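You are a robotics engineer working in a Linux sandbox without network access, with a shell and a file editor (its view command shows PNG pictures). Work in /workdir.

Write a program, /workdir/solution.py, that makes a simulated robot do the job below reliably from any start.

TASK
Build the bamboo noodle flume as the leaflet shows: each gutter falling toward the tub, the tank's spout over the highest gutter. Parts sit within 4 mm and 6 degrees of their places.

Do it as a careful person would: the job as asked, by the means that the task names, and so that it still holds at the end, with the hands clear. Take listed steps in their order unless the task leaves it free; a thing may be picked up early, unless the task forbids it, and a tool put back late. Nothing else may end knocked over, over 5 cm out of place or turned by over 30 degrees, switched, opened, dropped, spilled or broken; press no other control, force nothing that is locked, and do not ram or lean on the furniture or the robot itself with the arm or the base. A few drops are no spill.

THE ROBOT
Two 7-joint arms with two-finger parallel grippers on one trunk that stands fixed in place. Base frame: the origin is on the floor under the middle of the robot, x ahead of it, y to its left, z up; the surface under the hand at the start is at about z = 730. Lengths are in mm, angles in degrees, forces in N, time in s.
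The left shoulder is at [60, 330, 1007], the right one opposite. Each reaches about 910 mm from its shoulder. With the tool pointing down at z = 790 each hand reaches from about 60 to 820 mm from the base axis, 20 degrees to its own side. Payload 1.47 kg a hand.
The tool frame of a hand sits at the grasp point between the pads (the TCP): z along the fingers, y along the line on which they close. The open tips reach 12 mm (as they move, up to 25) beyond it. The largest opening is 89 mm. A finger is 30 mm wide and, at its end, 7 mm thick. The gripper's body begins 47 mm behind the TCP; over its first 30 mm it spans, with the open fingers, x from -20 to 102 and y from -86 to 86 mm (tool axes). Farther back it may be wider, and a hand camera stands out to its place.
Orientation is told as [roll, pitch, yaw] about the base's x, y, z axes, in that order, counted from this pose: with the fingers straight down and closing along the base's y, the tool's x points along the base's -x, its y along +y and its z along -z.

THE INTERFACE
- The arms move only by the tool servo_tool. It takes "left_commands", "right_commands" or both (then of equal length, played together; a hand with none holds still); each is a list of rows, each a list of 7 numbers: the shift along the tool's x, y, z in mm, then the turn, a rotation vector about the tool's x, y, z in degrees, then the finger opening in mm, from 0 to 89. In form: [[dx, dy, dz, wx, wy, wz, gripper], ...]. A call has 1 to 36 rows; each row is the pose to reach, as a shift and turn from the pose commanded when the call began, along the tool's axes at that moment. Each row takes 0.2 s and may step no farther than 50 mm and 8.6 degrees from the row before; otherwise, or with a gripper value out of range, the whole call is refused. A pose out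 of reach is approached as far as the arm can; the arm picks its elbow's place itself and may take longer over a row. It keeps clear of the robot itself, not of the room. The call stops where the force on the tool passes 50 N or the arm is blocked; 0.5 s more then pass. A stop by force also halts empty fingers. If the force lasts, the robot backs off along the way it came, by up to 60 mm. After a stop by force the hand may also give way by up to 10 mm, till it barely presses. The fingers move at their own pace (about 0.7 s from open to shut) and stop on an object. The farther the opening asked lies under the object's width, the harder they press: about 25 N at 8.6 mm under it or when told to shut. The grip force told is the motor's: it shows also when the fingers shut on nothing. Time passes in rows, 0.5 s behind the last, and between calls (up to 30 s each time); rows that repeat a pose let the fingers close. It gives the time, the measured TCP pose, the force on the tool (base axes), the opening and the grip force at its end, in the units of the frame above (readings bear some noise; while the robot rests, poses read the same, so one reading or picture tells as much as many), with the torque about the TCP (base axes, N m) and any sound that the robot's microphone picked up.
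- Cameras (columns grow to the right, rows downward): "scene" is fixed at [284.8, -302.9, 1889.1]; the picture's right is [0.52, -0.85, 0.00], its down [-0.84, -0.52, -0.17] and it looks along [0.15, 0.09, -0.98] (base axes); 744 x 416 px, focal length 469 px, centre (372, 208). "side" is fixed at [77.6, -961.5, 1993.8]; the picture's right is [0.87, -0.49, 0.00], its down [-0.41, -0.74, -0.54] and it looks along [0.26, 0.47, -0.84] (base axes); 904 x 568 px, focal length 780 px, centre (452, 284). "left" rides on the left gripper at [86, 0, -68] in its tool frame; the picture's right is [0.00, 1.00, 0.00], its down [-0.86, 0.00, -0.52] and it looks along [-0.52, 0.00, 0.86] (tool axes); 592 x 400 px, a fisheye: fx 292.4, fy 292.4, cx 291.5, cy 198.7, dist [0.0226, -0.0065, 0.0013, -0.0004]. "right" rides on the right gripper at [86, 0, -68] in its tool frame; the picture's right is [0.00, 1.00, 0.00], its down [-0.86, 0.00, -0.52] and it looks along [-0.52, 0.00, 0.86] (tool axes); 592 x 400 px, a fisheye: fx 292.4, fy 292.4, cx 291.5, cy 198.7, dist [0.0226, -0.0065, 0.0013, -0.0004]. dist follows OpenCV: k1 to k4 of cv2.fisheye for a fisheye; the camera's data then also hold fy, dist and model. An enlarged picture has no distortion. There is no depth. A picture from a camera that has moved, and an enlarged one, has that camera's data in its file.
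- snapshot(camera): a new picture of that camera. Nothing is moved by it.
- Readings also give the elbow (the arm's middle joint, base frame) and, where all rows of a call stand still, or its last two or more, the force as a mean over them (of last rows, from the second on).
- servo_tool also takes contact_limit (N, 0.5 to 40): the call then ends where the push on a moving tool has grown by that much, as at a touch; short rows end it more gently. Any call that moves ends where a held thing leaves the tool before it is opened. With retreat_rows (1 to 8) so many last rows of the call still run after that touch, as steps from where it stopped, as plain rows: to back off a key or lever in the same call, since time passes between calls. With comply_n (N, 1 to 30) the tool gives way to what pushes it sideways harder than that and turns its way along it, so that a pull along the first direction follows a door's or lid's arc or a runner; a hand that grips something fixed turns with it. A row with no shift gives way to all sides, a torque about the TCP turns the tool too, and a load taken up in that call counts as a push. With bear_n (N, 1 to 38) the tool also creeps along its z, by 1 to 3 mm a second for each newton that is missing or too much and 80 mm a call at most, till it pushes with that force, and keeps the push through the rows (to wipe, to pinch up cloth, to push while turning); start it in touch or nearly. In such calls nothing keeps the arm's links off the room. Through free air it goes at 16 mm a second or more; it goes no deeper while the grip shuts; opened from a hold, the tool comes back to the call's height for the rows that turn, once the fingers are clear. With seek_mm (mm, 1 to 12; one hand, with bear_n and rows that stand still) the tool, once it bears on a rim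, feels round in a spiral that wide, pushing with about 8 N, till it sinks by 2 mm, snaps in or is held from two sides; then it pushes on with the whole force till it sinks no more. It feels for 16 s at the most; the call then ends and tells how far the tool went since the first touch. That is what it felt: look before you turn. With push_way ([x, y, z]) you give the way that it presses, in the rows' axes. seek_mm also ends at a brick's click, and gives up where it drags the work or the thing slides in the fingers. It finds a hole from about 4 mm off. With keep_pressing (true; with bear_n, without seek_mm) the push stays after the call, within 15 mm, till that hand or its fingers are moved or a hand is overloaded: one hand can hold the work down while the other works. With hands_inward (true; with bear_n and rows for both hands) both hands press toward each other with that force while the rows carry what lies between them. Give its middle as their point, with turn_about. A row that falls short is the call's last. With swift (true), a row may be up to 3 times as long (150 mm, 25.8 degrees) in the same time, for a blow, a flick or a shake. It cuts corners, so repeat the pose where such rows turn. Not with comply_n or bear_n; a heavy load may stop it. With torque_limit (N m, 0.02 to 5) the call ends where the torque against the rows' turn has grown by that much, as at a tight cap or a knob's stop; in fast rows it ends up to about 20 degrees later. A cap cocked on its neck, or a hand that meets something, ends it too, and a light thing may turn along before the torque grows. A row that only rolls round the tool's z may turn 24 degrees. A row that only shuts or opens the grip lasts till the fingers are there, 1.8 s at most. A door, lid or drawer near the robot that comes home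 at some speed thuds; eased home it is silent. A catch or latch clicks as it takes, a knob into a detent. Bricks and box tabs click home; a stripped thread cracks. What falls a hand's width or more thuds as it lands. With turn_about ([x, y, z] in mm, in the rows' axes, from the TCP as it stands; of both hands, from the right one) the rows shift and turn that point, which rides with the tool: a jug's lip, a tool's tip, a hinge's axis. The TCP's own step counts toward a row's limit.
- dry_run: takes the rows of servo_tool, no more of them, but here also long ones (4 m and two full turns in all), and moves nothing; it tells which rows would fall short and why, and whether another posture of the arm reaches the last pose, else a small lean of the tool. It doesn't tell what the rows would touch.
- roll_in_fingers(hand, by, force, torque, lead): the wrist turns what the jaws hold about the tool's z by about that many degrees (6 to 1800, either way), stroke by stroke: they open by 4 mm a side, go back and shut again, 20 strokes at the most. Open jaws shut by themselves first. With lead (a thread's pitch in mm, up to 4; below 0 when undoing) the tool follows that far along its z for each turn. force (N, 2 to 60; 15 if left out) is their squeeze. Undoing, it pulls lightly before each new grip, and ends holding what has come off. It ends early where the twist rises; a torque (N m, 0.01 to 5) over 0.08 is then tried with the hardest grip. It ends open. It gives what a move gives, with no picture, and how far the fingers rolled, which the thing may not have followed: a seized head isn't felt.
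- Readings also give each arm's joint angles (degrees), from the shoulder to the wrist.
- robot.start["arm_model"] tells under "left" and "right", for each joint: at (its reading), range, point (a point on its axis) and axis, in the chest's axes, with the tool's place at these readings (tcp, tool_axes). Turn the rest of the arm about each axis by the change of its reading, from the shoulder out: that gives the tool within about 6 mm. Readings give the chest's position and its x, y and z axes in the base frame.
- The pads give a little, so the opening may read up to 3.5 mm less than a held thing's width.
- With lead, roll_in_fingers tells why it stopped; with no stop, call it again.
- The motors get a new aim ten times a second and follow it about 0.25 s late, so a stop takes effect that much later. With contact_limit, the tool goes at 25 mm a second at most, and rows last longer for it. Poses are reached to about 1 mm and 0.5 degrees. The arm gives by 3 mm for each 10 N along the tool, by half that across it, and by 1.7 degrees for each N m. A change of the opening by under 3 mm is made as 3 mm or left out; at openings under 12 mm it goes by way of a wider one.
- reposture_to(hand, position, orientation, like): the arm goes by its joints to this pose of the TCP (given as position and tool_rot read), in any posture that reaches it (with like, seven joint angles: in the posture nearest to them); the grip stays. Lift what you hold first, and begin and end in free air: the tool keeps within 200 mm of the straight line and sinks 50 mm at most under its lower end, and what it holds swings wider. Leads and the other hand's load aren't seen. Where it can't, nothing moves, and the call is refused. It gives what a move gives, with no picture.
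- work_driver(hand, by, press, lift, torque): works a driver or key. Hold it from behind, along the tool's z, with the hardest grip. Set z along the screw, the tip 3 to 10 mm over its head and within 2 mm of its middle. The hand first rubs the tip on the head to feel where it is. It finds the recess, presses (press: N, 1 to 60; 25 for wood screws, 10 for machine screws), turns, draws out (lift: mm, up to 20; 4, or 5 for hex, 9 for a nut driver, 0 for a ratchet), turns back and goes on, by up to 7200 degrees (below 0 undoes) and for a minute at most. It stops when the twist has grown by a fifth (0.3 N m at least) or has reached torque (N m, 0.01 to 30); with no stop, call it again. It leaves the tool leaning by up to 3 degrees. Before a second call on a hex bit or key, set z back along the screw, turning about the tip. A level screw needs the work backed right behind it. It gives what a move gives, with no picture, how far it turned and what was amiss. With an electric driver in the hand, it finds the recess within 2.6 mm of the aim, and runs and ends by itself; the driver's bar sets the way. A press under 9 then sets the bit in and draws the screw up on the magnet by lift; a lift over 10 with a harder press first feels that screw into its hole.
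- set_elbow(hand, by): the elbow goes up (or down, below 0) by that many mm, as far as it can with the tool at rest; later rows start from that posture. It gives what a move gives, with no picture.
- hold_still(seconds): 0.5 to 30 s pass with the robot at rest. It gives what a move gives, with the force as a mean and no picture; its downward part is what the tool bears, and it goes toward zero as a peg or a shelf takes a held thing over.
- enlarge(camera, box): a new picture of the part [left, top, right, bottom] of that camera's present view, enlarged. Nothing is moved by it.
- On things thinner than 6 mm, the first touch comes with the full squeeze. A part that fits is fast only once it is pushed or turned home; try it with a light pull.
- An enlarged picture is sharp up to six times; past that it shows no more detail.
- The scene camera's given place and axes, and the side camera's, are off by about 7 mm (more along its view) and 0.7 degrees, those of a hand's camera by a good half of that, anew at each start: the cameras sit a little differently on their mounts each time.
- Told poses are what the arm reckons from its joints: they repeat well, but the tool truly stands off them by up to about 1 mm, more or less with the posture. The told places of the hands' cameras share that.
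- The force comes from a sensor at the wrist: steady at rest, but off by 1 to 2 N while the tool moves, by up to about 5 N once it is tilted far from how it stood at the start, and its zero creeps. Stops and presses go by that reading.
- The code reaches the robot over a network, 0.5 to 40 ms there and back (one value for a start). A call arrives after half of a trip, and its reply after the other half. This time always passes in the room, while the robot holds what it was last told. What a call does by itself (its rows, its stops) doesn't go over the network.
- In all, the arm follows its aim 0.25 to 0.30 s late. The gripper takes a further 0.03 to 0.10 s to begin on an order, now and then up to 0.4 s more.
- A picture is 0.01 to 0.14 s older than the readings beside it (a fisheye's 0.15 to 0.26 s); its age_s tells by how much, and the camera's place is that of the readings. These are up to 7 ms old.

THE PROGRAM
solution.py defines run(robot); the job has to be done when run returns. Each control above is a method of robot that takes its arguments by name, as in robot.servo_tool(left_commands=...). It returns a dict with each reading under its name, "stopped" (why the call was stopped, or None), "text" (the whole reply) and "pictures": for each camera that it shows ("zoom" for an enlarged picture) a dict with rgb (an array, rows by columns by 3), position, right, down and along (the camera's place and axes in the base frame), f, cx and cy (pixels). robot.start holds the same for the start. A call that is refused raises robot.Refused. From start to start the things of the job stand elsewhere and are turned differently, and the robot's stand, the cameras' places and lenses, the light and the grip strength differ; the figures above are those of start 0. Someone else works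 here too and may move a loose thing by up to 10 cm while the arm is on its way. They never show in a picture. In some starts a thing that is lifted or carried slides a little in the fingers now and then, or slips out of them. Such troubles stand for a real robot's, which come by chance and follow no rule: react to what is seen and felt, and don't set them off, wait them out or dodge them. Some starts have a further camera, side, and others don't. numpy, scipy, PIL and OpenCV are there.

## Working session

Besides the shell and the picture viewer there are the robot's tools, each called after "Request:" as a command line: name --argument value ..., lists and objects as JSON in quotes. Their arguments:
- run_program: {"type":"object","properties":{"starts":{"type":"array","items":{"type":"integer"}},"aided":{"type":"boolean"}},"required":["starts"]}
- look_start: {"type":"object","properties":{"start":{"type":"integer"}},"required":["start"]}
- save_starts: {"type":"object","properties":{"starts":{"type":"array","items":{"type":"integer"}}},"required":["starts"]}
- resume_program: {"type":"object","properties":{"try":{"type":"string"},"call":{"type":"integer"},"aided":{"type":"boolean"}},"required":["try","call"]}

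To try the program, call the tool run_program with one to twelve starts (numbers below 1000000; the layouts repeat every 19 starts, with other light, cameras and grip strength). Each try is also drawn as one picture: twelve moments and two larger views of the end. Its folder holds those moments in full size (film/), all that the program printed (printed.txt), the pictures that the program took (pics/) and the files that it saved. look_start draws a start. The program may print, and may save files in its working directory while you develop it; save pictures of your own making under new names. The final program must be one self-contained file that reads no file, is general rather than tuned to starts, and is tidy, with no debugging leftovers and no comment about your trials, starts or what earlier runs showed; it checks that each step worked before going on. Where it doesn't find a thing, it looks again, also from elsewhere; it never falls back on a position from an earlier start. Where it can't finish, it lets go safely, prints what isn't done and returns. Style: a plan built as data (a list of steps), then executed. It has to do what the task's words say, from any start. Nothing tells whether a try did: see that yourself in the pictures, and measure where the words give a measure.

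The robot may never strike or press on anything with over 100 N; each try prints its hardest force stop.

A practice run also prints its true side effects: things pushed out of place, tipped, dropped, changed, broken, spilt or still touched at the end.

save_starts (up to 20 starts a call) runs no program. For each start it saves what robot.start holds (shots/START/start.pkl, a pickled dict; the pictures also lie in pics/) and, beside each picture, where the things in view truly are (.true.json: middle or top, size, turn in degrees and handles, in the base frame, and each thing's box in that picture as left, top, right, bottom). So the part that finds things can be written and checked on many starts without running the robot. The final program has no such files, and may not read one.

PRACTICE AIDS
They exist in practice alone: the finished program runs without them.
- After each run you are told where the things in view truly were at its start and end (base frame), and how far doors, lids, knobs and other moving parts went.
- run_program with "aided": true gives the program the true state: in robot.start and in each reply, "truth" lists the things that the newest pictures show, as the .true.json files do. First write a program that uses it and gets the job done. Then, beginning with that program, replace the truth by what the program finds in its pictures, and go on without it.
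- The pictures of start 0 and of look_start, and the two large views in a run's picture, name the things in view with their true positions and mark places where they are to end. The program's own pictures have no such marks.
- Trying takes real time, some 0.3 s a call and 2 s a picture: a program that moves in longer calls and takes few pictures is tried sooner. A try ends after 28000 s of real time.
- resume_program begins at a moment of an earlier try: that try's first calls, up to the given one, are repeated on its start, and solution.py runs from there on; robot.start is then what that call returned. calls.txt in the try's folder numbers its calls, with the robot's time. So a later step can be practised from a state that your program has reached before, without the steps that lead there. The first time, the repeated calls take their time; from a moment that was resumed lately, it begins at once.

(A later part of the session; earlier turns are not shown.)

```bash
cd /workdir && sed -n 1000,1500p solution.py
```

```text
                if share is not None and share < 0.4:
                    absent.append(thing)
                    self.forget(thing)
        return absent

    def resting_places(self, thing, R=np.eye(3)):
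        """Free poses for a thing in an attitude, between the spots where parts have stood. Fallen
        parts are given more room, as they are harder to take."""
        hull, relief = cv2.convexHull(np.float32(self.footholds)), self.relief(thing)
        fallen = Relief([t for t in self.loose() if t.tilt > 15 and t is not thing])
        spots = [p for p in lattice(WORK_LO, WORK_HI, 20) if cv2.pointPolygonTest(hull, tuple(p), True) > 5]
        angles = range(0, 360, 45 if R[2, 2] < 0.9 else 90 if thing.shape.period else 360)
        rest, used = thing.shape.at_rest(R), []
        for spot in sorted(spots, key=lambda p: np.linalg.norm(p - [450, 0])):
            if all(np.linalg.norm(spot - other) > 55 for other in used):
                for angle in angles:
                    pose = Pose([*spot, TABLE], spin(angle)) * rest
                    points = pose.out(thing.shape.cloud[::11])
                    if max(relief.under(points, 20).max(), fallen.under(points, 60).max()) <= TABLE:
                        used.append(spot)
                        yield pose


# ---------------------------------------------------------------------------------------------
# The arms
# ---------------------------------------------------------------------------------------------

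class Trouble(Exception):
    """Something didn't go as planned; the step is begun again from a fresh look."""


class Slipped(Trouble):
    """The part has left the fingers."""


class Moved(Trouble):
    """A thing isn't where it was thought to be."""


FINGERS_DOWN = np.diag([1.0, -1.0, -1.0])
TOLD_ZERO = np.diag([-1.0, 1.0, -1.0])
CAMERA_AT, CAMERA_PITCH = np.array([86.0, 0.0, -68.0]), 31.0
TALLEST_PART = 170.0


def attitude(heading, lean=0.0, roll=0.0):
    """The camera is on the side of the heading; with a lean the fingers point that way too."""
    return Rotation.from_euler("ZXY", [heading, roll, -lean], degrees=True).as_matrix() @ FINGERS_DOWN


def ramp(excess, scale):
    return (max(excess, 0.0) / scale) ** 2


class Hand:
    UPPER_ARM, FOREARM, WRIST_LENGTH, WRIST_OFFSET, FOREARM_KINK = 297.7, 351.2, 247.0, 76.0, 12.75

    def __init__(self, robot, side):
        self.robot, self.side = robot, side
        self.sign = 1 if side == "left" else -1
        self.shoulder = np.array([60.0, 330.0 * self.sign, 1007.0])
        self.mount = np.zeros(6)
        self.load = None                            # the part in the fingers
        self.held = None                            # its pose in the tool's frame
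        self.grip = None                            # the way that it is held
        self.whole_view = None                      # the last picture that wasn't enlarged
        self.parked = self.at_rest = self.fell_short = False
        self.read(robot.start)
        self.opening = float(np.clip(self.gap, 0, 89))

    def read(self, reply):
        told = Rotation.from_euler("xyz", reply[f"{self.side}_tool_rot"], degrees=True)
        self.tool = Pose(reply[f"{self.side}_position"], told.as_matrix() @ TOLD_ZERO)
        self.gap, self.elbow = reply[f"{self.side}_finger_gap"], reply[f"{self.side}_elbow"]
        self.joints, self.at_rest = np.array(reply[f"{self.side}_joint angles"]), False
        if self.load:
            self.load.pose = self.tool * self.held

    def call(self, control, **arguments):
        try:
            reply = getattr(self.robot, control)(**arguments)
        except self.robot.Refused as refusal:
            raise Trouble(f"the robot refused {control}: {refusal}") from None
        if control not in ("snapshot", "enlarge"):
            self.read(reply)
        return reply

    def azimuth(self, point):
        return bearing(point - self.shoulder)

    @property
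    def is_wound_up(self):
        """Whether the shoulder has twisted toward its stops, the wrist has flipped over, or the
        arm has fallen short of a goal since it was last unfolded."""
        return abs(self.joints[2]) > 90 or self.joints[5] < 0 or self.fell_short

    # What the arm can do

    def posture(self, tool):
        """With the elbow up: the wrist, the elbow, the wrist's bend and the hand's twist."""
        x, _, z = tool.R.T
        heel = tool.p - self.WRIST_LENGTH * z
        forearm = unit(heel - self.shoulder)
        for _ in range(3):
            offset = unit(forearm - forearm @ z * z)
            wrist = heel - self.WRIST_OFFSET * offset
            span = np.linalg.norm(wrist - self.shoulder)
            ahead = (wrist - self.shoulder) / span
            up = unit(EZ - ahead[2] * ahead)
            cosine = (self.FOREARM ** 2 + span ** 2 - self.UPPER_ARM ** 2) / (2 * self.FOREARM * span)
            dip = np.arccos(np.clip(cosine, -1, 1))
            axis = dip + np.radians(self.FOREARM_KINK)
            forearm = np.cos(axis) * ahead - np.sin(axis) * up
        elbow = wrist - self.FOREARM * (np.cos(dip) * ahead - np.sin(dip) * up)
        bend = np.degrees(np.arctan2(-z @ (np.sin(axis) * ahead + np.cos(axis) * up), z @ forearm))
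        return wrist, elbow, bend, angle_between(x, offset)

    def spare_reach(self, tool):
        return self.UPPER_ARM + self.FOREARM - np.linalg.norm(self.posture(tool)[0] - self.shoulder)

    def strain(self, tool):
        """0 for an easy pose, more near the arm's limits, infinite beyond them."""
        wrist, _, bend, twist = self.posture(tool)
        span = np.linalg.norm(wrist - self.shoulder)
        spare = self.UPPER_ARM + self.FOREARM - span
        off_other_arm = np.hypot(*(wrist - self.shoulder * [1, -1, 1])[:2])
        if spare < 5 or span < 170 or off_other_arm < 240 or not 10 < bend < 150 or twist > 160:
            return np.inf
        return (ramp(45 - spare, 20) + ramp(230 - span, 30) + ramp(300 - off_other_arm, 40)
                + ramp(30 - bend, 10) + ramp(twist - 90, 40))

    def body_points(self, tool):
        """Points of the gripper's body and of the forearm's underside."""
        wrist, elbow, _, _ = self.posture(tool)
        side = 45 * unit(np.cross(wrist - elbow, EZ))
        under = [spaced(wrist, elbow, 20) + shift for shift in (-62 * EZ, side - 40 * EZ, -side - 40 * EZ)]
        return np.vstack([tool.out(GRIPPER_BODY), *under])

    def crowding(self, tool, gaps, relief):
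        """0 if the hand has ample room at and above this pose, infinite if it would touch."""
        fingers = tool.out(np.vstack([p for gap in gaps for p in finger_parts(round(gap))]))
        body, least = self.body_points(tool), np.inf
        for margin, cost in ((2, 9), (4, 5), (8, 2), (12, 0.7), (20, 0)):
            if ((fingers[:, 2] < relief.under(fingers, margin) + 1).any()
                    or (body[:, 2] < relief.under(body, margin + 4) + margin / 2 + 4).any()):
                break
            least = cost
        return least

    def clear_height(self, tool, relief, margin, floor=TABLE):
        """The lowest height of this pose at which hand and load clear everything by the margin."""
        own = [*finger_parts(round(self.gap)), *finger_parts(round(self.opening))]
        if self.load:
            own.append(self.held.out(self.load.shape.cloud[::23]))
        points = np.vstack([tool.out(np.vstack(own)), self.body_points(tool)])
        ground = np.maximum(relief.under(points, margin), floor)
        return tool.p[2] + (ground + margin - points[:, 2]).max()

    def within_reach(self, tool):
        """The pose, drawn toward the shoulder as far as the arm needs."""
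        inward = unit((self.shoulder - tool.p) * [1, 1, 0])
        for _ in range(40):
            if self.spare_reach(tool) > 20:
                break
            tool = tool.shifted(10 * inward)
        return tool

    def top_reach(self, tool, height):
        """That height, or else the highest above the pose at which the arm can hold the tool so."""
        while height > tool.p[2] and self.spare_reach(tool.at_height(height)) < 8:
            height -= 5
        return height

    def between(self, a, b, step, turn_step):
        """Poses from a (left out) to b; the hand turns the way that keeps clear of its stop."""
        ends = []
        for pose in (a, b):
            angles = Rotation.from_matrix(pose.R @ FINGERS_DOWN).as_euler("ZXY", degrees=True)
            azimuth = self.azimuth(pose.p - self.WRIST_LENGTH * pose.R[:, 2])
            ends.append(np.r_[pose.p, azimuth + wrap(angles[0] - azimuth), -angles[2], angles[1]])
        change = ends[1] - ends[0]
        count = np.ceil(max(np.linalg.norm(change[:3]) / step, np.abs(change[3:]).sum() / turn_step, 1))
        return [Pose(v[:3], attitude(*v[3:])) for v in np.linspace(*ends, int(count) + 1)[1:]]

    def route(self, goal, relief, floor):
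        """Waypoints that rise, cross over everything and come down above the goal."""
        start, best = self.tool, None
        if np.linalg.norm((goal.p - start.p)[:2]) < 25:
            floor = TABLE
        for margin, pull in itertools.product((26, 14, 8), (0, 60, 130, 220)):
            corners = [start, goal]
            if pull:
                corners[1:1] = [c.shifted(pull * unit((self.shoulder - c.p) * [1, 1, 0]))
                                if self.spare_reach(c) < 200 else c for c in corners]
            track = [start] + [p for a, b in zip(corners, corners[1:]) for p in self.between(a, b, 22, 7)]
            heights = np.array([max(self.clear_height(p, relief, margin),
                                    self.top_reach(p, self.clear_height(p, relief, margin, floor - margin)))
                                for p in track])
            heights[[0, -1]] = np.maximum(heights[[0, -1]], [start.p[2], goal.p[2]])
            padded = np.pad(heights, 1, "edge")
            heights = np.max([padded[:-2], heights, padded[2:]], 0)
            heights = np.minimum(np.maximum.accumulate(heights), np.maximum.accumulate(heights[::-1])[::-1])
            track = [p.at_height(z) for p, z in zip(track, heights)]
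            spare = min(self.spare_reach(p) for p in track)
            if best is None or spare > best[0]:
                best = spare, track
            if spare > 6:
                break
        return best[1]

    def viewpoint(self, point, relief, distance, aside, slant):
        """The cost and the pose to look down on a point at a slant; aside turns it round that point."""
        options = []
        for lean, swing in itertools.product(range(-10, 31 + slant, 10), (0, -30, 30, -60, 60)):
            heading = self.azimuth(point) + aside + swing
            R = attitude(heading, lean)
            sight = attitude(heading, lean - CAMERA_PITCH + 8)[:, 2]
            wish = Pose(point - distance * sight - R @ CAMERA_AT, R)
            tool = self.within_reach(wish)
            tool = self.within_reach(tool.at_height(max(tool.p[2], self.clear_height(tool, relief, 26))))
            cost = np.linalg.norm(tool.p - wish.p) / 40 + abs(abs(lean - 25) - slant) / 12 + abs(swing) / 40
            options.append((cost + self.strain(tool), tool))
        return min(options, key=lambda option: option[0])

    # What the arm does

    def send(self, poses, **options):
        """Follows poses that lie a row apart; returns why the arm stopped, or None."""
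        self.parked = False
        for first in range(0, len(poses), 20):
            rows, undo = [], self.tool.inverse()
            for pose in self.between(self.tool, poses[first], 48, 8.3) + poses[first + 1:first + 20]:
                move = undo * pose
                rotation = Rotation.from_matrix(move.R).as_rotvec(degrees=True)
                rows.append([*map(float, move.p), *map(float, rotation), self.opening])
            reply = self.call("servo_tool", **{f"{self.side}_commands": rows}, **options)
            if self.load and (self.gap < self.grip.least_gap(12) or "left the tool" in str(reply["stopped"])):
                raise Slipped(f"the {self.load.kind} slipped out of the fingers")
            if reply["stopped"]:
                return reply["stopped"]
            if np.linalg.norm(self.tool.p - pose.p) > 8:
                break
        return None

    def go(self, *waypoints, careful=False):
        """Moves through free air; if careful, slowly and only till it touches something."""
        step = 5 if careful else 30 if self.load else 40
        poses = [p for a, b in zip((self.tool, *waypoints), waypoints)
                 for p in self.between(a, b, step, step / 4 if careful else 7.5)]
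        if self.send(poses, **({"contact_limit": 8} if careful else {})):
            raise Trouble(f"the {self.side} hand met something on its way")
        if np.linalg.norm(self.tool.p - waypoints[-1].p) > 8:
            self.fell_short = True
            raise Trouble(f"the {self.side} arm can't reach its goal")

    def raise_elbow(self):
        sag = self.posture(self.tool)[1][2] - self.elbow[2]
        if sag > 40:
            self.call("set_elbow", hand=self.side, by=float(sag))

    def travel(self, goal, relief, floor=None, careful=False):
        """Goes to a pose over everything that is known, and no lower than the floor."""
        track = self.route(goal, relief, floor or TABLE + (70 if self.load else TALLEST_PART + 10))
        if track[0].p[2] > self.tool.p[2] + 2:
            self.go(track[0])
        self.raise_elbow()
        self.go(*track[1:])
        self.raise_elbow()
        if track[-1].p[2] > goal.p[2] + 2:
            self.go(goal, careful=careful)

    def settle(self, goal, point):
        """Goes to a nearby pose and corrects it till a point of the tool's frame is in line."""
        self.go(goal, careful=True)
        for _ in range(3):
            miss = (goal.out(point) - self.tool.out(point)) * [1, 1, 0]
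            if np.linalg.norm(miss) < 0.5:
                break
            self.go(self.tool.shifted(miss))

    def feel(self, shift, limit, step):
        """Goes straight on till it touches; returns whether it did."""
        poses = self.between(self.tool, self.tool.shifted(shift), step, 7.5)
        return self.send(poses, contact_limit=limit) is not None

    def rise(self, by):
        """Goes straight up, as far of that as the arm can."""
        height = max(self.top_reach(self.tool, self.tool.p[2] + by), self.tool.p[2] + min(by, 15))
        self.send(self.between(self.tool, self.tool.at_height(height), 30, 7.5))

    def set_opening(self, opening):
        self.opening = float(opening)
        self.send([self.tool] * 2)

    def look(self, points=None):
        """The camera's whole view, or an enlarged one of what lies around the points."""
        if not self.at_rest:
            self.call("hold_still", seconds=0.5)
            self.at_rest = True
        if points is None:
            picture = self.call("snapshot", camera=self.side)["pictures"][self.side]
            self.whole_view = View(picture, self.tool, self.gap, self.mount)
            return self.whole_view
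        whole = self.whole_view
        pixels = whole.project(whole.tool.out(self.tool.into(points)))
        size = np.array(whole.free.shape[::-1]) - 1
        lo = np.clip(pixels.min(0) - 14, 0, size - 100)
        hi = np.clip(pixels.max(0) + 14, lo + 100, size)
        reply = self.call("enlarge", camera=self.side, box=[int(v) for v in (*lo, *hi)])
        return View(reply["pictures"]["zoom"], self.tool, self.gap, self.mount)

    def rest_pose(self):
        place = np.array([240.0, 640.0 * self.sign, 1080.0])
        return Pose(place, attitude(self.azimuth(place), 10))

    def unfold(self):
        """Goes to the rest pose, in a posture with the elbow up and the joints in mid-range."""
        self.opening, self.fell_short = 89.0, False
        self.rise(max(1080 - self.tool.p[2], 1))
        rest = self.rest_pose()
        told = Rotation.from_matrix(rest.R @ TOLD_ZERO).as_euler("xyz", degrees=True)
        like = [-self.sign * self.azimuth(rest.p), -10, 0, 110, 0, 70, 0]
        try:
            self.call("reposture_to", hand=self.side, position=rest.p.tolist(),
                      orientation=told.tolist(), like=like)
        except Trouble:
            self.send(self.between(self.tool, rest, 40, 7.5))
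        self.parked = np.linalg.norm(self.tool.p - rest.p) < 30

    def park(self, relief):
        if not self.parked:
            try:
                self.travel(self.rest_pose(), relief)
                self.parked = not self.is_wound_up
            except Trouble as trouble:
                print(f"Parking: {trouble}")
        if not self.parked:
            self.unfold()


# ---------------------------------------------------------------------------------------------
# Choosing hand and grasp
# ---------------------------------------------------------------------------------------------

class Grip(namedtuple("Grip", "anchor depth slope width play leans cost overhang", defaults=[0, np.inf])):
    """A way to hold a part.

    anchor: where the pads meet its upper edge; depth: how far below that they reach; slope: of a
    wall that is pinched; play: room at each side of the open fingers; overhang: how far leaning
    pads may reach past the anchor, which lets them take the part where it lies on its side.
    """

    @property
    def opening(self):
        return min(self.width + 2 * self.play, 89)

    def least_gap(self, give):
        """Fingers that shut farther have lost the part. A wall may turn till it lies flat in them."""
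        return 2.0 if 0 < self.slope < 90 else self.width - give


LEANS, GUTTER_LEANS = (-30, -15, 0, 10, 20, 30, 40, 50), (-40, -30, -15, 0, 15, 30, 40)
ACROSS_LEANS = (-105, -90, -75, 75, 90, 105)
LYING_LEANS = (-52, -45, -38, -30, 45, 52, 60, *ACROSS_LEANS)


def post_grips(length):
    """A post is held at its shoulder. One that lies may also be taken across, anywhere along it,
    and a short one by its two ends, which needs no room beside it."""
    shoulder = length - PEG
    grips = [Grip((0, 0, shoulder), 32, 0, 28, 8, LEANS),
             Grip((0, 0, shoulder), 32, 0, 28, 7, LYING_LEANS, 3, 10.5)]
    grips += [Grip((0, 0, z), 32, 0, 28, 7, ACROSS_LEANS, cost + abs(z - 10 - length / 2) / 30, overhang)
              for z in np.arange(25, shoulder, 24) for cost, overhang in ((1, 10.5), (5, 4.5))]
    if shoulder < 86:
        grips += [Grip((x, 14, shoulder / 2), 6.5, 90, shoulder, 6, (0,), 18 + bool(x)) for x in (0, -7, 7)]
    return grips


def gutter_grips():
    """A gutter is held across its rims. One that lies on its side is pinched by its upper wall:
    the deeper the pinch, which then passes between the feet, the more upright is the hand."""
    grips = [Grip(GUTTER_FRAME.p, 26, 0, 44, 8, GUTTER_LEANS)]
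    grips += [Grip(GUTTER_FRAME.out(x * EX), 15, 0, 44, 7, GUTTER_LEANS, 2 + abs(x) / 30)
              for x in (0, -50, 50)]
    grips += [Grip(GUTTER_FRAME.out([x, 19.8, 0]), 13, 21, 6, 5, GUTTER_LEANS, 6 + abs(x) / 30)
              for x in (0, -40, 40)]
    for slope, depth in ((38, 22), (51, 27), (70, 31)):
        width = 22 - 18 * np.cos(np.radians(slope))
        anchor = GUTTER_FRAME.out(18 * EY + turn(-slope * EX) @ (width / 2 * EY))
        grips.append(Grip(anchor, depth, slope, width, 5, GUTTER_LEANS[1:-1], 5 + slope / 12))
    return grips


GRIPS = {
    **{kind: post_grips(SHAPES[kind].height) for kind in POSTS},
    "gutter": gutter_grips(),
    "tank": [Grip((0, 0, 80), 32, 0, 54, 8, LEANS),
             Grip((0, 0, 80), 36, 0, 54, 7, LYING_LEANS, 3, 18),
             Grip((0, 0, 80), 36, 0, 54, 7, LYING_LEANS, 7, 5),
             Grip((0, 0, 21), 30, 0, 54, 7, ACROSS_LEANS, 7, 5),
             Grip((0, 27, 40), 20, 90, 80, 4.5, (0,), 12),
             Grip((0, 0, 0), 24, 180, 54, 7, LYING_LEANS, 12, 18)],
    "cup": [Grip((0, 0, 55), 28, 0, 55, 8, LEANS),
            Grip((0, 23, 55), 18, 6, 8.5, 5, LEANS[:-1], 1.5),
            Grip((0, 0, 55), 30, 0, 55, 7, LYING_LEANS, 5, 18),
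            Grip((0, 0, 55), 30, 0, 55, 7, LYING_LEANS, 9, 4),
            Grip((0, 25, 27.5), 18, 90, 55, 7, (0,), 12),
            Grip((0, 0, 0), 32, 180, 50, 7, LYING_LEANS, 9, 18),
            Grip((0, 0, 0), 32, 180, 50, 7, LYING_LEANS, 13, 4)],
    "lid": [Grip((0, 0, 27), 12, 0, 17.4, 9, LEANS)],
    "tub": [Grip((0, 51.6, 37.3), 20, 16, 7, 9.5, LEANS[:-1])],
    "basket": [Grip((0, 45.8, 43), 10, 19.5, 5.5, 6, LEANS[:-1])],
}

# grasp: the tool in the part's frame; direct: whether the goal is the part's place in the flume.
Plan = namedtuple("Plan", "cost hand thing grip grasp goal direct", defaults=[True])


@lru_cache(maxsize=None)
def grasps(kind):
    """(cost, grip, tool pose in the part's frame) for the ways to hold a part, the best first."""
    found = []
    headings = {0: (0,), 180: (0, 180), 360: range(0, 360, 15)}[SHAPES[kind].period]
    for grip in GRIPS[kind] + [grip._replace(play=3.5, cost=grip.cost + 3) for grip in GRIPS[kind]]:
        tip = tip_length(grip.width)
        pad = lattice([-15, 0, tip - 38], [15, 0, tip], 1)
        for lean, side in itertools.product(grip.leans, (-1, 1) if grip.slope else (1,)):
            R = attitude(0, lean)
            x, _, z = (pad @ R.T).T
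            ahead = -1 if lean < 0 else 1
            advance = min(-ahead * x[z <= z.min() + grip.depth].mean(), grip.overhang - (ahead * x).max())
            tool = Pose([ahead * advance, 0, -grip.depth - z.min()], R)
            fall = GUTTER_FRAME.R if kind == "gutter" and grip.slope else np.eye(3)
            wall = Pose(np.multiply(grip.anchor, [1, side, 1]), fall @ turn(-side * grip.slope * EX))
            cost = grip.cost + min((lean / (18 if grip.depth < 13 else 28)) ** 2, 8) + (lean < 0) * 0.3
            found += [(cost, grip, wall * Pose(R=spin(heading)) * tool) for heading in headings]
    return sorted(found, key=lambda grasp: grasp[0])


def way_out(pose, tool):
    """The way that the fingers leave a part: up, or along themselves if it isn't upright or if
    one of them is under it."""
    return EZ if pose.R[2, 2] > 0.99 and abs(tool.R[2, 1]) < 0.5 else -tool.R[:, 2]


def end_cost(hand, grip, pose, tool, relief):
    """The cost of taking or leaving a part at a pose, with the tool at the other pose: the arm's
    strain, the want of room for the hand, and what blocks the camera's sight."""
    hover = tool.shifted((grip.depth + 25) * way_out(pose, tool))
    cost = hand.strain(tool) if tool.R[2, 2] < -0.45 else np.inf
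    if cost < np.inf:
        cost = max(cost, hand.strain(hover))
    if cost < np.inf:
        cost += hand.crowding(tool, (grip.width, grip.opening), relief)
    if cost < np.inf:
        cost += min(hand.strain(tool.shifted(130 * EZ)), 4) / 4
        cost += 8 * relief.hides(tool.p + ring(15, 15, 6), tool.out(CAMERA_AT)).mean()
        if pose.R[2, 2] <= 0.99:
            cost += hand.crowding(hover, (grip.opening,), relief) / 4
    return cost + abs(wrap(bearing(tool.R[:, 0]) - hand.azimuth(tool.p))) / 150


def best_spin(hand, grip, grasp, kind, pose, relief, shunned=()):
    """The cost and the spin of a part at a pose that suits a grasp best, if the part is round.

    Grasps cost more for each of the shunned (hand, tool attitude) pairs that they resemble.
    """
    options = []
    for angle in (0,) if SHAPES[kind].period else bearing(pose.R[2]) + np.arange(0, 360, 10):
        turned = Pose(R=spin(angle))
        tool = pose * turned * grasp
        dislike = sum(1 + 3 * np.allclose(tool.R, R, atol=0.25) for h, R in shunned if h is hand)
        options.append((end_cost(hand, grip, pose, tool, relief) + dislike, turned))
    return min(options, key=lambda option: option[0])


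def plan_moves(hands, thing, goals, relief, shunned=()):
    """For each goal that one hand can bring a thing to, the cheapest plan."""
    options = list(itertools.product(grasps(thing.kind), hands))

    @lru_cache(maxsize=None)
    def taking(k):
        (_, grip, grasp), hand = options[k]
        return best_spin(hand, grip, grasp, thing.kind, thing.pose, relief, shunned)

    for goal in goals:
        best = Plan(np.inf, *[None] * 5)
        for k, ((cost, grip, grasp), hand) in enumerate(options):
            if cost >= best.cost:
                break
            extra, at_start = taking(k)
            if cost + extra < best.cost:
                leaving, at_goal = best_spin(hand, grip, grasp, thing.kind, goal, relief)
                if cost + extra + leaving < best.cost:
                    best = Plan(cost + extra + leaving, hand, thing, grip, at_start * grasp,
                                goal * at_goal * at_start.inverse())
        if best.hand:
            yield best
```

```bash
cd /workdir && sed -n 1500,2068p solution.py
```

```text
# ---------------------------------------------------------------------------------------------
# The job
# ---------------------------------------------------------------------------------------------

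# seat: the part's origin in the board's frame; entry: how far above the seat it meets what takes
# it; drop: how far above the seat it is let go; needs: the steps that it rests on or overlaps.
Step = namedtuple("Step", "name kind seat entry drop needs")


def post_step(number, kind):
    seat = (POST_XS[number - 1], FLUME_Y, HOLE_FLOOR)
    return Step(f"post {number}", kind, seat, BOARD_TOP - HOLE_FLOOR, 0, ())


def shoulder_of(post):
    return HOLE_FLOOR + SHAPES[post].height - PEG


def gutter_step(name, number, post, *overlapped):
    seat = (np.mean(POST_XS[number - 1:number + 1]), FLUME_Y, shoulder_of(post))
    return Step(name, "gutter", seat, PEG, 0, (f"post {number}", f"post {number + 1}", *overlapped))


TANK_SEAT = (POST_XS[6], FLUME_Y, shoulder_of("tank post"))
STEPS = [
    Step("tub", "tub", (TUB_X, FLUME_Y, RECESS_FLOOR), BOARD_TOP - RECESS_FLOOR, 0, ()),
    Step("basket", "basket", (TUB_X, FLUME_Y, RECESS_FLOOR + 8.3), 29, 3, ("tub",)),
    post_step(7, "tank post"),
    post_step(6, "long post"),
    post_step(5, "long post"),
    post_step(4, "medium post"),
    post_step(3, "medium post"),
    post_step(2, "short post"),
    post_step(1, "short post"),
    gutter_step("lowest gutter", 1, "short post"),
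    gutter_step("middle gutter", 3, "medium post", "lowest gutter"),
    gutter_step("highest gutter", 5, "long post", "middle gutter"),
    Step("tank", "tank", TANK_SEAT, PEG, 0, ("post 7", "highest gutter")),
    Step("lid", "lid", np.add(TANK_SEAT, [0, 0, 73]), 7, 0, ("tank",)),
    Step("first cup", "cup", (CUP_XS[1], CUP_Y, RECESS_FLOOR), BOARD_TOP - RECESS_FLOOR, 0, ()),
    Step("second cup", "cup", (CUP_XS[0], CUP_Y, RECESS_FLOOR), BOARD_TOP - RECESS_FLOOR, 0, ()),
]

SURVEY = {"right": [(370, -700), (630, -700), (630, -450), (630, -200), (370, -200), (370, -450)],
          "left": [(370, 300), (370, 50), (630, 50), (630, 300)]}
SURVEY_HEIGHT = 1050.0
PATCHES = lattice([400, -780], [700, 400], 300)
MOST_TRIES = 16
NUDGES = [(0, 0), (0, 0), *(1.6 * rays(4, -45)[[0, 2, 1, 3], :2]), (0, 0)]


def misfit(thing, goal):
    """How far (mm) and by what angle a thing is off a pose; a round thing's spin doesn't count."""
    axes = (2, 0) if thing.shape.period else (2,)
    return (np.linalg.norm(thing.middle - goal.out(thing.shape.height / 2 * EZ)),
            max(angle_between(thing.pose.R[:, k], goal.R[:, k]) for k in axes))


def sits_at(thing, goal, leeway=1.0):
    shift, angle = misfit(thing, goal)
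    return shift < 3.2 * leeway and angle < 4.5 * leeway


class Job:
    def __init__(self, robot):
        self.world = World()
        self.hands = [Hand(robot, "left"), Hand(robot, "right")]
        self.done = {}                              # step name: the part in its place
        self.doubted = set()                        # done steps whose parts may have been knocked
        self.tries = Counter()
        self.shunned = {step.name: [] for step in STEPS}    # the grasps that have failed in each

    def use(self, hand):
        """Gets the other hand out of this one's way, and this one out of a cramped posture."""
        for other in self.hands:
            if other is not hand or hand.is_wound_up:
                other.park(self.world.relief())
        return hand

    # Looking

    def sweep(self, shift=(0, 0)):
        views = []
        for hand in self.hands:
            self.use(hand).opening = 89.0
            for spot in np.add(SURVEY[hand.side], shift):
                goal = hand.within_reach(Pose([*spot, SURVEY_HEIGHT], attitude(0, 30)))
                hand.travel(goal, self.world.relief(), SURVEY_HEIGHT - 30)
                views.append(hand.look())
        return views

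    def calibration_views(self, hand):
        """Near views of the board with the hand turned to either side and leaning."""
        board, views = self.world.board.pose, []
        centre = board.out([np.clip(board.into(hand.shoulder)[0], -220, 220), 0, 0])
        for back, left, heading, lean in ((20, -60, -80, 0), (20, 0, 0, 0), (20, 60, 80, 0), (50, 0, 0, 30)):
            goal = hand.within_reach(Pose(centre + [-back, left, 225], attitude(heading, lean)))
            goal = goal.at_height(max(goal.p[2], hand.clear_height(goal, self.world.relief(), 30)))
            self.use(hand).travel(hand.within_reach(goal), self.world.relief(), TABLE + TALLEST_PART + 25)
            views.append(hand.look())
        return views

    def calibrate(self, views, relief):
        """Calibrates each camera on its own, as the arms needn't agree on where the board is."""
        board = self.world.board
        a, b = [calibrate(hand.mount, [v for v in views if v.mount is hand.mount], board.pose, relief)
                for hand in self.hands]
        board.pose = Pose((a.p + b.p) / 2, spin(bearing(a.R[:, 0] + b.R[:, 0])))

    def survey(self):
        world, views = self.world, []
        for hand in self.hands:
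            hand.unfold()
        for shift in ((0, 0), (90, 120), (-40, -120)):
            views += self.sweep(shift)
            world.take_stock(views, ("board", "leaflet"))
            if not world.missing().keys() & {"board", "leaflet"}:
                break
        if world.board is None:
            raise Trouble("the board is nowhere to be seen")
        near = [view for hand in self.hands[::-1] for view in self.calibration_views(hand)]
        self.calibrate(views + near, Relief([]))
        world.take_stock(views + near[3::4])
        self.calibrate(views + near, world.relief(world.board))
        if world.missing().keys() - set(FITTINGS):
            world.take_stock(views + near + self.sweep((90, 120)))

    def move_over(self, point, hand=None, distance=230, aside=0, slant=0):
        """Aims a camera at a point from above: the given hand's, or that which gets there best."""
        relief = self.world.relief()
        options = [(h.viewpoint(point, relief, distance, aside, slant), h)
                   for h in ([hand] if hand else self.hands)]
        (_, tool), hand = min(options, key=lambda option: option[0][0] + 0.5 * option[1].parked)
        self.use(hand).travel(tool, relief)
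        if hand.opening < 89:
            hand.set_opening(89)
        return hand

    def scrutinize(self, thing):
        """Settles how a part lies by enlarged views from two sides; returns whether it is there."""
        hand, views, relief = None, [], self.world.relief(thing)
        for aside in (-50, 50):
            hand = self.move_over(thing.middle, hand, 200, aside, slant=25)
            views.append(hand.look(np.vstack([thing.hull, ring(thing.shape.radius, 0) + thing.middle])))
        quality, seen = fit_lookalikes(thing, views, relief)
        if quality < 0.85:
            other = fit_from_afar(seen, views, relief)
            if other[0] > max(quality, 0.8) and self.world.could_rest(other[1]):
                quality, seen = other
        thing.pose = seen.pose
        if thing.ends_in_doubt and Thing(thing.kind, thing.pose * GUTTER_TWIN).tilt < 2.5:
            thing.pose = thing.pose * GUTTER_TWIN
        if thing.tilt < 2.5:
            thing.pose = Pose(thing.pose.p, spin(bearing(thing.pose.R[:, 0])))
        return quality > 0.6

    def seek(self, views, centre):
        """Adds the missing parts that the views show around a spot, standing or fallen."""
        phantoms = {kind: [] for kind in SHAPES}
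        for thing in self.world.discover(views, centre - 230, centre + 230, fallen_too=True):
            guess, earlier = thing.pose, phantoms[thing.kind]
            if len(earlier) > 2 or any(sits_at(thing, pose) for pose in earlier):
                self.world.things.remove(thing)
            elif thing.kind not in FITTINGS and not self.scrutinize(thing):
                self.world.things.remove(thing)
                earlier.append(guess)

    def search(self, kind, sweep_shift=(0, 0)):
        """Looks for a missing part: where it was, from above and from the sides, then all over."""
        world, views = self.world, []
        centre, wanted = world.last_seen.get(kind, world.board.pose.p)[:2], world.missing()[kind]
        for shift, aside in (((0, 0), 0), ((0, 90), -40), ((0, -90), 40), ((-80, 0), 0), ((80, 0), 0)):
            point = np.array([*(centre + shift), TABLE + 40])
            views.append(self.move_over(point, distance=300, aside=aside).look())
            world.forget_absent(views[-1])
            if len(views) in (3, 5):
                self.seek(views, centre)
                if world.missing()[kind] < wanted:
                    return
        views += self.sweep(sweep_shift)
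        for patch in sorted(PATCHES, key=lambda patch: np.linalg.norm(patch - centre)):
            if world.missing()[kind] >= wanted:
                self.seek(views, patch)

    def check_surroundings(self, view):
        """Finds again the parts that someone has moved; the plan is then made anew."""
        absent = self.world.forget_absent(view)
        for thing in absent:
            if self.world.missing()[thing.kind]:
                self.search(thing.kind)
        if absent:
            raise Moved(f"the {absent[0].kind} wasn't where it had been")

    def find_again(self, thing):
        self.world.forget(thing)
        self.search(thing.kind)

    def relocate(self, thing):
        """Learns how a part has come to lie, near its expected pose or elsewhere."""
        if not self.scrutinize(thing):
            self.find_again(thing)

    def look_anew(self, kind):
        """Seeks the missing parts of a kind with fresh views, or else the loose ones."""
        if self.world.missing()[kind]:
            self.search(kind, (90, 120))
        else:
            for thing in self.world.loose(kind):
                self.find_again(thing)

    def confirm(self, thing, hand):
        """Refines a loose part's pose from an enlarged view."""
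        starts = thing.shape.lookalikes(thing.pose)
        ways = (tumbling(thing.shape, thing.pose.R, 5) if thing.tilt > 0.1
                else np.vstack([sliding(thing.shape, 5), motions([2 * EZ])]))
        views = [hand.look(thing.hull)]
        quality, seen = best_fit(thing.kind, starts, views, self.world.relief(thing), ways, 7)
        if quality < 0.6:
            self.find_again(thing)
            raise Moved(f"the {thing.kind} wasn't where it had been")
        thing.pose = seen.pose

    def locate_board(self, hand):
        """Takes the board's pose from a near view, which cancels the arm's own errors there."""
        world, view = self.world, hand.look()
        if hand.load:
            view = view.without(hand.load.hull)
        known, relief = world.board.pose.at_height(TABLE), world.relief(world.board, hand.load)
        about = np.array([*hand.tool.p[:2], TABLE + BOARD_TOP])
        ways, quality = motions([4 * EX, 4 * EY, 2 * EZ], [0.6 * EZ]), 0.5
        for reach, if_under in ((0, 1), (16, 0.75), (104, 0.45)):
            if not 0 < quality < if_under:
                return
            shifts = lattice([-reach, -reach, 0], [reach, reach, 0], 8)
            quality, seen = best_fit("board", map(known.shifted, shifts), [view], relief, ways, 8, about,
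                                     least=14 + reach)
            if quality > (0.85 if reach else 0.75):
                world.set_board(seen.pose)
                return

    def locate_load(self, hand):
        """Measures how the part sits in the fingers, where it may have slid or turned."""
        thing, (x, y, z) = hand.load, hand.tool.R.T
        views = [hand.look(np.vstack([thing.hull, thing.hull - 15 * EZ]))]
        about, relief = hand.tool.out(10 * EZ), self.world.relief(thing)
        if share_in_sight(thing, views[0], relief) < 0.55:
            return
        swing = min(6.0, np.degrees(5 / max(thing.shape.height, thing.shape.radius)))
        rolls = thing.kind == "gutter" or hand.grip.slope != 0
        turns = [swing * y, (5 if rolls else 0.7) * x] + [2 * z] * bool(thing.shape.period or rolls)
        ways = motions([3 * x, 1.5 * y, 3 * z], turns)
        quality, seen = best_fit(thing.kind, [thing.pose], views, relief, ways, 6, about)
        for pitches in ((0,), (-2 * swing, 2 * swing, -4 * swing, 4 * swing)):
            if quality > 0.9:
                break
            starts = [thing.pose.turned(turn(pitch * y + roll * x), about).shifted(-slide * EZ)
                      for pitch in pitches for slide in range(-5, 31, 5)
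                      for roll in ((0, -10, 10, -20, 20) if rolls else (0,))]
            other = best_fit(thing.kind, starts, views, relief, ways, 6, about, least=25)
            if other[0] > max(quality + 0.08, 0.72):
                quality, seen = other
        if quality > 0.6:
            hand.held, thing.pose = hand.tool.inverse() * seen.pose, seen.pose

    def look_at_seat(self, thing, step, hand):
        """Fits a part near its seat in an enlarged view; returns the quality and the fitted part.
        A view of the tank counts only if it shows the spout, whichever way that points."""
        self.locate_board(hand)
        goal, shape = self.world.board.pose * Pose(step.seat), thing.shape
        swing = min(4.0, np.degrees(4 / max(shape.height, shape.radius)))
        ways = motions(3.5 * np.eye(3), [swing * EX, swing * EY] + [2 * swing * EZ] * bool(shape.period))
        starts = [goal.shifted(z * EZ) for z in (0, step.entry / 2, step.entry)]
        if thing.kind == "tank":
            starts += [goal * Pose(R=spin(angle)) for angle in range(8, 360, 8)]
        view, relief = hand.look(thing.hull), self.world.relief(thing)
        quality, seen = best_fit(thing.kind, starts, [view], relief, ways)
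        if thing.kind == "tank" and not shows_spin(seen, view, relief):
            quality = 0.0
        return quality, seen

    def verify(self, thing, step, hand=None):
        """Counts a step as done if its part is seen on the seat, and else learns where that is.
        The given hand first looks from where it stands."""
        world, seat = self.world, Pose(step.seat)
        for aside in (None, 0, 60, -60)[hand is None:]:
            if aside is not None:
                hand = self.move_over(thing.pose.out(thing.shape.height * EZ), hand, 180, aside, slant=25)
            quality, seen = self.look_at_seat(thing, step, hand)
            if quality > 0.6 and sits_at(seen, world.board.pose * seat):
                break
        else:
            self.undo(step.name)
            thing.pose = seen.pose if quality > 0.6 else thing.pose
            self.relocate(thing)
            if thing not in world.things or not sits_at(thing, world.board.pose * seat, 1.2):
                raise Moved(f"the {thing.kind} isn't in its place")
        thing.seat, thing.pose = seat, world.board.pose * seat
        self.done[step.name] = thing

    # Handling

    def choose(self, things, goal, shunned, direct=True):
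        """The best plan for one of the things. Where it is awkward or impossible to bring one
        straight to the goal, the plan may end on the table, where it can be gripped anew."""
        plans = [plan for thing in things if direct and not thing.ends_in_doubt
                 for plan in plan_moves(self.hands, thing, [goal], self.world.relief(thing), shunned)]
        if not any(plan.cost < 14 for plan in plans):
            plans += [plan for thing in things for plan in self.relays(thing, goal, shunned)]
        return min(plans, key=lambda plan: plan.cost, default=None)

    def relays(self, thing, goal, shunned):
        """A few plans that leave a thing on the table: upright, where a hand can take it on to
        the goal, or else still lying, where a hand has the room to stand it up."""
        relief, plans = self.world.relief(thing), []
        cleared = self.world.relief(thing, *self.world.strays())
        for lying in (False, True)[:1 + (thing.tilt > 45)]:
            rests = self.world.resting_places(thing, thing.flat_attitude if lying else np.eye(3))
            for first in plan_moves(self.hands, thing, itertools.islice(rests, 120), relief, shunned):
                laid = Thing(thing.kind, first.goal)
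                then = Pose([*laid.middle[:2], TABLE], goal.R) if lying else goal
                plans += [first._replace(cost=first.cost + onward.cost + 3 + 6 * lying, direct=False)
                          for onward in plan_moves(self.hands, laid, [then], cleared)]
                if len(plans) == 10:
                    break
            if any(plan.cost < 25 for plan in plans):
                break
        return plans

    def take(self, plan):
        """Grips the part and lifts it a little."""
        hand, thing, grip = self.use(plan.hand), plan.thing, plan.grip
        tool = thing.pose * plan.grasp
        back = way_out(thing.pose, tool)
        hover = tool.shifted((grip.depth + 25) * back)
        hand.opening = grip.opening
        hand.travel(hover, self.world.relief(), careful=True)
        self.check_surroundings(hand.look())
        self.confirm(thing, hand)
        planned, tool = tool, thing.pose * plan.grasp
        if (np.linalg.norm(tool.p - planned.p) > 12 or not np.allclose(tool.R, planned.R, atol=0.3)
                or hand.crowding(tool.shifted(2 * EZ), (grip.width,), self.world.relief(thing)) == np.inf):
            raise Moved(f"the {thing.kind} wasn't where it had been")
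        hand.settle(tool.shifted((grip.depth + 15) * back), np.zeros(3))
        if hand.feel(back * (back @ (tool.p - hand.tool.p)), 5, 5) and back @ (hand.tool.p - tool.p) > 3:
            hand.go(hover)
            raise Trouble(f"the fingers met something above the {thing.kind}")
        hand.set_opening(0)
        if not grip.least_gap(6) <= hand.gap <= grip.width + 5:
            hand.set_opening(grip.opening)
            hand.go(hover)
            raise Trouble(f"the fingers didn't close on the {thing.kind}")
        held = hand.tool.inverse() * thing.pose
        centred = (plan.grasp.inverse().p[1] - held.p[1]) * EY
        hand.load, hand.held, hand.grip = thing, held.shifted(centred), grip
        if hand.feel(22 * EZ, 12, 5):
            raise Trouble(f"the {thing.kind} is stuck")
        expected = thing.middle
        self.locate_load(hand)
        if (expected - thing.middle)[2] > 0.55 * grip.depth:
            raise Trouble(f"the {thing.kind} has slid to the fingertips")

    def goal_for_load(self, hand, goal):
        """The goal, spun to suit the way that the part now sits in the hand; None if none does."""
        cost, turned = best_spin(hand, hand.grip, hand.held.inverse(), hand.load.kind, goal,
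                                 self.world.relief(hand.load))
        return goal * turned if cost < np.inf else None

    def set_down(self, hand, goal, entry=0.0, drop=0.0, on_board=False):
        """Brings the load over its goal, lines it up by eye and lowers it till it rests there."""
        world, thing = self.world, hand.load
        seat = world.board.pose.inverse() * goal

        def height():
            return thing.pose.p[2] - goal.p[2] - drop

        hand.travel(goal.shifted((entry + 32) * EZ) * hand.held.inverse(), world.relief(thing), careful=True)
        self.locate_load(hand)
        for nudge in NUDGES:
            for _ in range(3):
                if on_board:
                    self.locate_board(hand)
                    goal = world.board.pose * seat
                shift, angle = misfit(thing, goal.at_height(thing.pose.p[2]))
                hand.settle(goal.shifted([*nudge, entry + 7]) * hand.held.inverse(), hand.held.p)
                if shift < 4 and angle < 3:
                    break
                self.locate_load(hand)
            hand.feel(-(height() + (0 if drop else 5)) * EZ, 5, 2)
            if 2 < height() < entry - 1 and not drop:
                hand.feel(-(height() + 4) * EZ, 10, 1.5)
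            self.locate_load(hand)
            if height() < (2.8 if on_board else 7):
                self.let_go(hand)
                thing.pose = goal.shifted((thing.pose.p - goal.p) * [1, 1, 0])
                return
            hand.rise(max(entry + 12 - drop - height(), 8))
            self.locate_load(hand)
        raise Trouble(f"the {thing.kind} doesn't go into its place")

    def let_go(self, hand):
        back, hand.load = way_out(hand.load.pose, hand.tool), None
        hand.set_opening(hand.grip.opening)
        hand.send(hand.between(hand.tool, hand.tool.shifted((hand.grip.depth + 16) * back), 8, 7.5))

    def put_aside(self, hand, origin):
        """Leaves the load where it came from, or else at a free spot, or else right below."""
        thing = hand.load
        places = itertools.islice(self.world.resting_places(thing), 60)
        if origin.R[2, 2] > 0.999 and origin.p[2] < TABLE + HOLE_FLOOR + 3:
            places = itertools.chain([origin], places)
        goals = filter(None, (self.goal_for_load(hand, place) for place in places))
        for goal in itertools.islice(goals, 3):
            try:
                self.set_down(hand, goal, BOARD_TOP - HOLE_FLOOR if goal.p[2] > TABLE + 4 else 0)
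                return
            except Slipped:
                raise
            except Trouble as trouble:
                print(f"Putting the {thing.kind} aside: {trouble}")
        hand.feel((TABLE - 5 - thing.hull[:, 2].min()) * EZ, 5, 4)
        self.let_go(hand)

    def move(self, plan, step=None):
        """Carries out a plan that ends on a step's seat, or on the table; the hand ends empty."""
        hand, thing, origin = plan.hand, plan.thing, plan.thing.pose
        try:
            try:
                self.take(plan)
                goal = self.goal_for_load(hand, plan.goal)
                if goal is None:
                    raise Trouble(f"the {thing.kind} sits badly in the fingers")
                if step:                            # a part that is dropped lands nearer the hand
                    to_hand = unit(((goal * hand.held.inverse()).p - goal.p) * [1, 1, 0])
                    aim = goal.shifted(-step.drop * (EZ + 0.4 * to_hand))
                    self.set_down(hand, aim, step.entry, step.drop, True)
                else:
                    self.set_down(hand, goal)
            except Trouble as trouble:
                if not isinstance(trouble, (Moved, Slipped)):
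                    self.doubt(hand.tool.p, 120)
                if hand.load and not isinstance(trouble, Slipped):
                    self.put_aside(hand, origin)
                raise
        except Slipped:
            hand.load = None
            self.doubt(thing.middle, 170)
            hand.rise(40)
            self.find_again(thing)
            raise

    # Going through the steps

    def options(self, step):
        """What may be moved for a step, as (parts, the step that they are for, whether they may go
        there now). Parts that lie on the board are in the way and come first; those that stand
        close to the wanted ones come last."""
        def aside(things):
            for thing in things:
                own = next(s for s in STEPS if s.kind == thing.kind and s.name not in self.done)
                if self.tries[own.name] < MOST_TRIES:
                    yield [thing], own, own is step and strays == [thing]

        strays, wanted = self.world.strays(), self.world.loose(step.kind)
        yield from aside(strays)
        yield wanted, step, True
        yield from aside(self.world.neighbours(wanted))

    def next_plan(self, step):
        """The next move for a step, and the step that the moved part is for. A part that stands is
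        looked at from afar before the plan is final."""
        for things, purpose, direct in self.options(step):
            goal = self.world.board.pose * Pose(np.add(purpose.seat, purpose.drop * EZ))
            plan = self.choose(things, goal, self.shunned[purpose.name], direct)
            self.tries[purpose.name] += plan is not None
            if plan and plan.thing.tilt < 15:
                self.check_surroundings(self.move_over(plan.thing.middle, plan.hand).look())
                self.confirm(plan.thing, plan.hand)
                plan = self.choose([plan.thing], goal, self.shunned[purpose.name], direct)
            if plan:
                return plan, purpose
        self.tries[step.name] += MOST_TRIES // 4
        self.look_anew(step.kind)
        raise Moved(f"no {step.kind} was seen where a hand could take it")

    def attempt(self, step):
        """Makes one move for a step, unless its part is there already, and checks the outcome."""
        for thing in self.world.loose(step.kind):
            if sits_at(thing, self.world.board.pose * Pose(step.seat)):
                self.tries[step.name] += 1
                self.verify(thing, step)
                return
        plan, purpose = self.next_plan(step)
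        thing, tool = plan.thing, plan.thing.pose * plan.grasp
        if thing in self.world.strays():
            self.doubt(thing.middle, max(thing.shape.height / 2, thing.shape.radius) + 25)
        try:
            self.move(plan, step if plan.direct else None)
        except Trouble as trouble:
            if not isinstance(trouble, (Moved, Slipped)):
                self.shunned[purpose.name].append((plan.hand, tool.R))
            raise
        if plan.direct:
            self.verify(thing, step, plan.hand)
        elif thing.tilt > 45:
            self.relocate(thing)

    def doubt(self, point, reach):
        """Notes that the placed parts around a point may have been knocked."""
        self.doubted |= {name for name, thing in self.done.items()
                         if np.hypot(*(thing.hull - point)[:, :2].T).min() < reach}

    def inspect(self, step):
        """Settles a doubt. A covered part can't be seen; it is judged by the part on top of it."""
        self.doubted.remove(step.name)
        if step.name in self.done and not self.world.is_covered(self.done[step.name]):
            self.verify(self.done[step.name], step)

    def undo(self, name):
        """Counts a step as not done, and with it those that need it."""
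        if name in self.done:
            self.done.pop(name).seat = None
            for step in STEPS:
                if name in step.needs:
                    self.undo(step.name)

    def work(self):
        """Settles the doubts from the top down, and does the open steps in their order."""
        while True:
            tasks = [(self.inspect, s) for s in STEPS[::-1] if s.name in self.doubted]
            tasks += [(self.attempt, s) for s in STEPS if s.name not in self.done
                      and self.tries[s.name] < MOST_TRIES and self.done.keys() >= set(s.needs)]
            if not tasks:
                return
            action, step = tasks[0]
            try:
                action(step)
            except Trouble as trouble:
                print(f"{step.name}: {trouble}")
                if not isinstance(trouble, (Moved, Slipped)):
                    self.clear_hands()

    def build(self):
        """Builds the flume and then looks it over, till a look finds nothing more to do."""
        self.survey()
        self.work()
        for _ in range(3):
            self.doubted, tries = set(self.done), self.tries.copy()
            self.work()
            if self.tries == tries:
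                return

    def clear_hands(self):
        for hand in self.hands:
            try:
                hand.park(self.world.relief())
            except Trouble as trouble:
                print(f"Parking: {trouble}")


def run(robot):
    job = Job(robot)
    try:
        job.build()
    except Trouble as trouble:
        print(f"Stopped: {trouble}")
    job.clear_hands()
    left = [step.name for step in STEPS if step.name not in job.done]
    print("Not done: " + ", ".join(left) if left else "The flume is built.")
```

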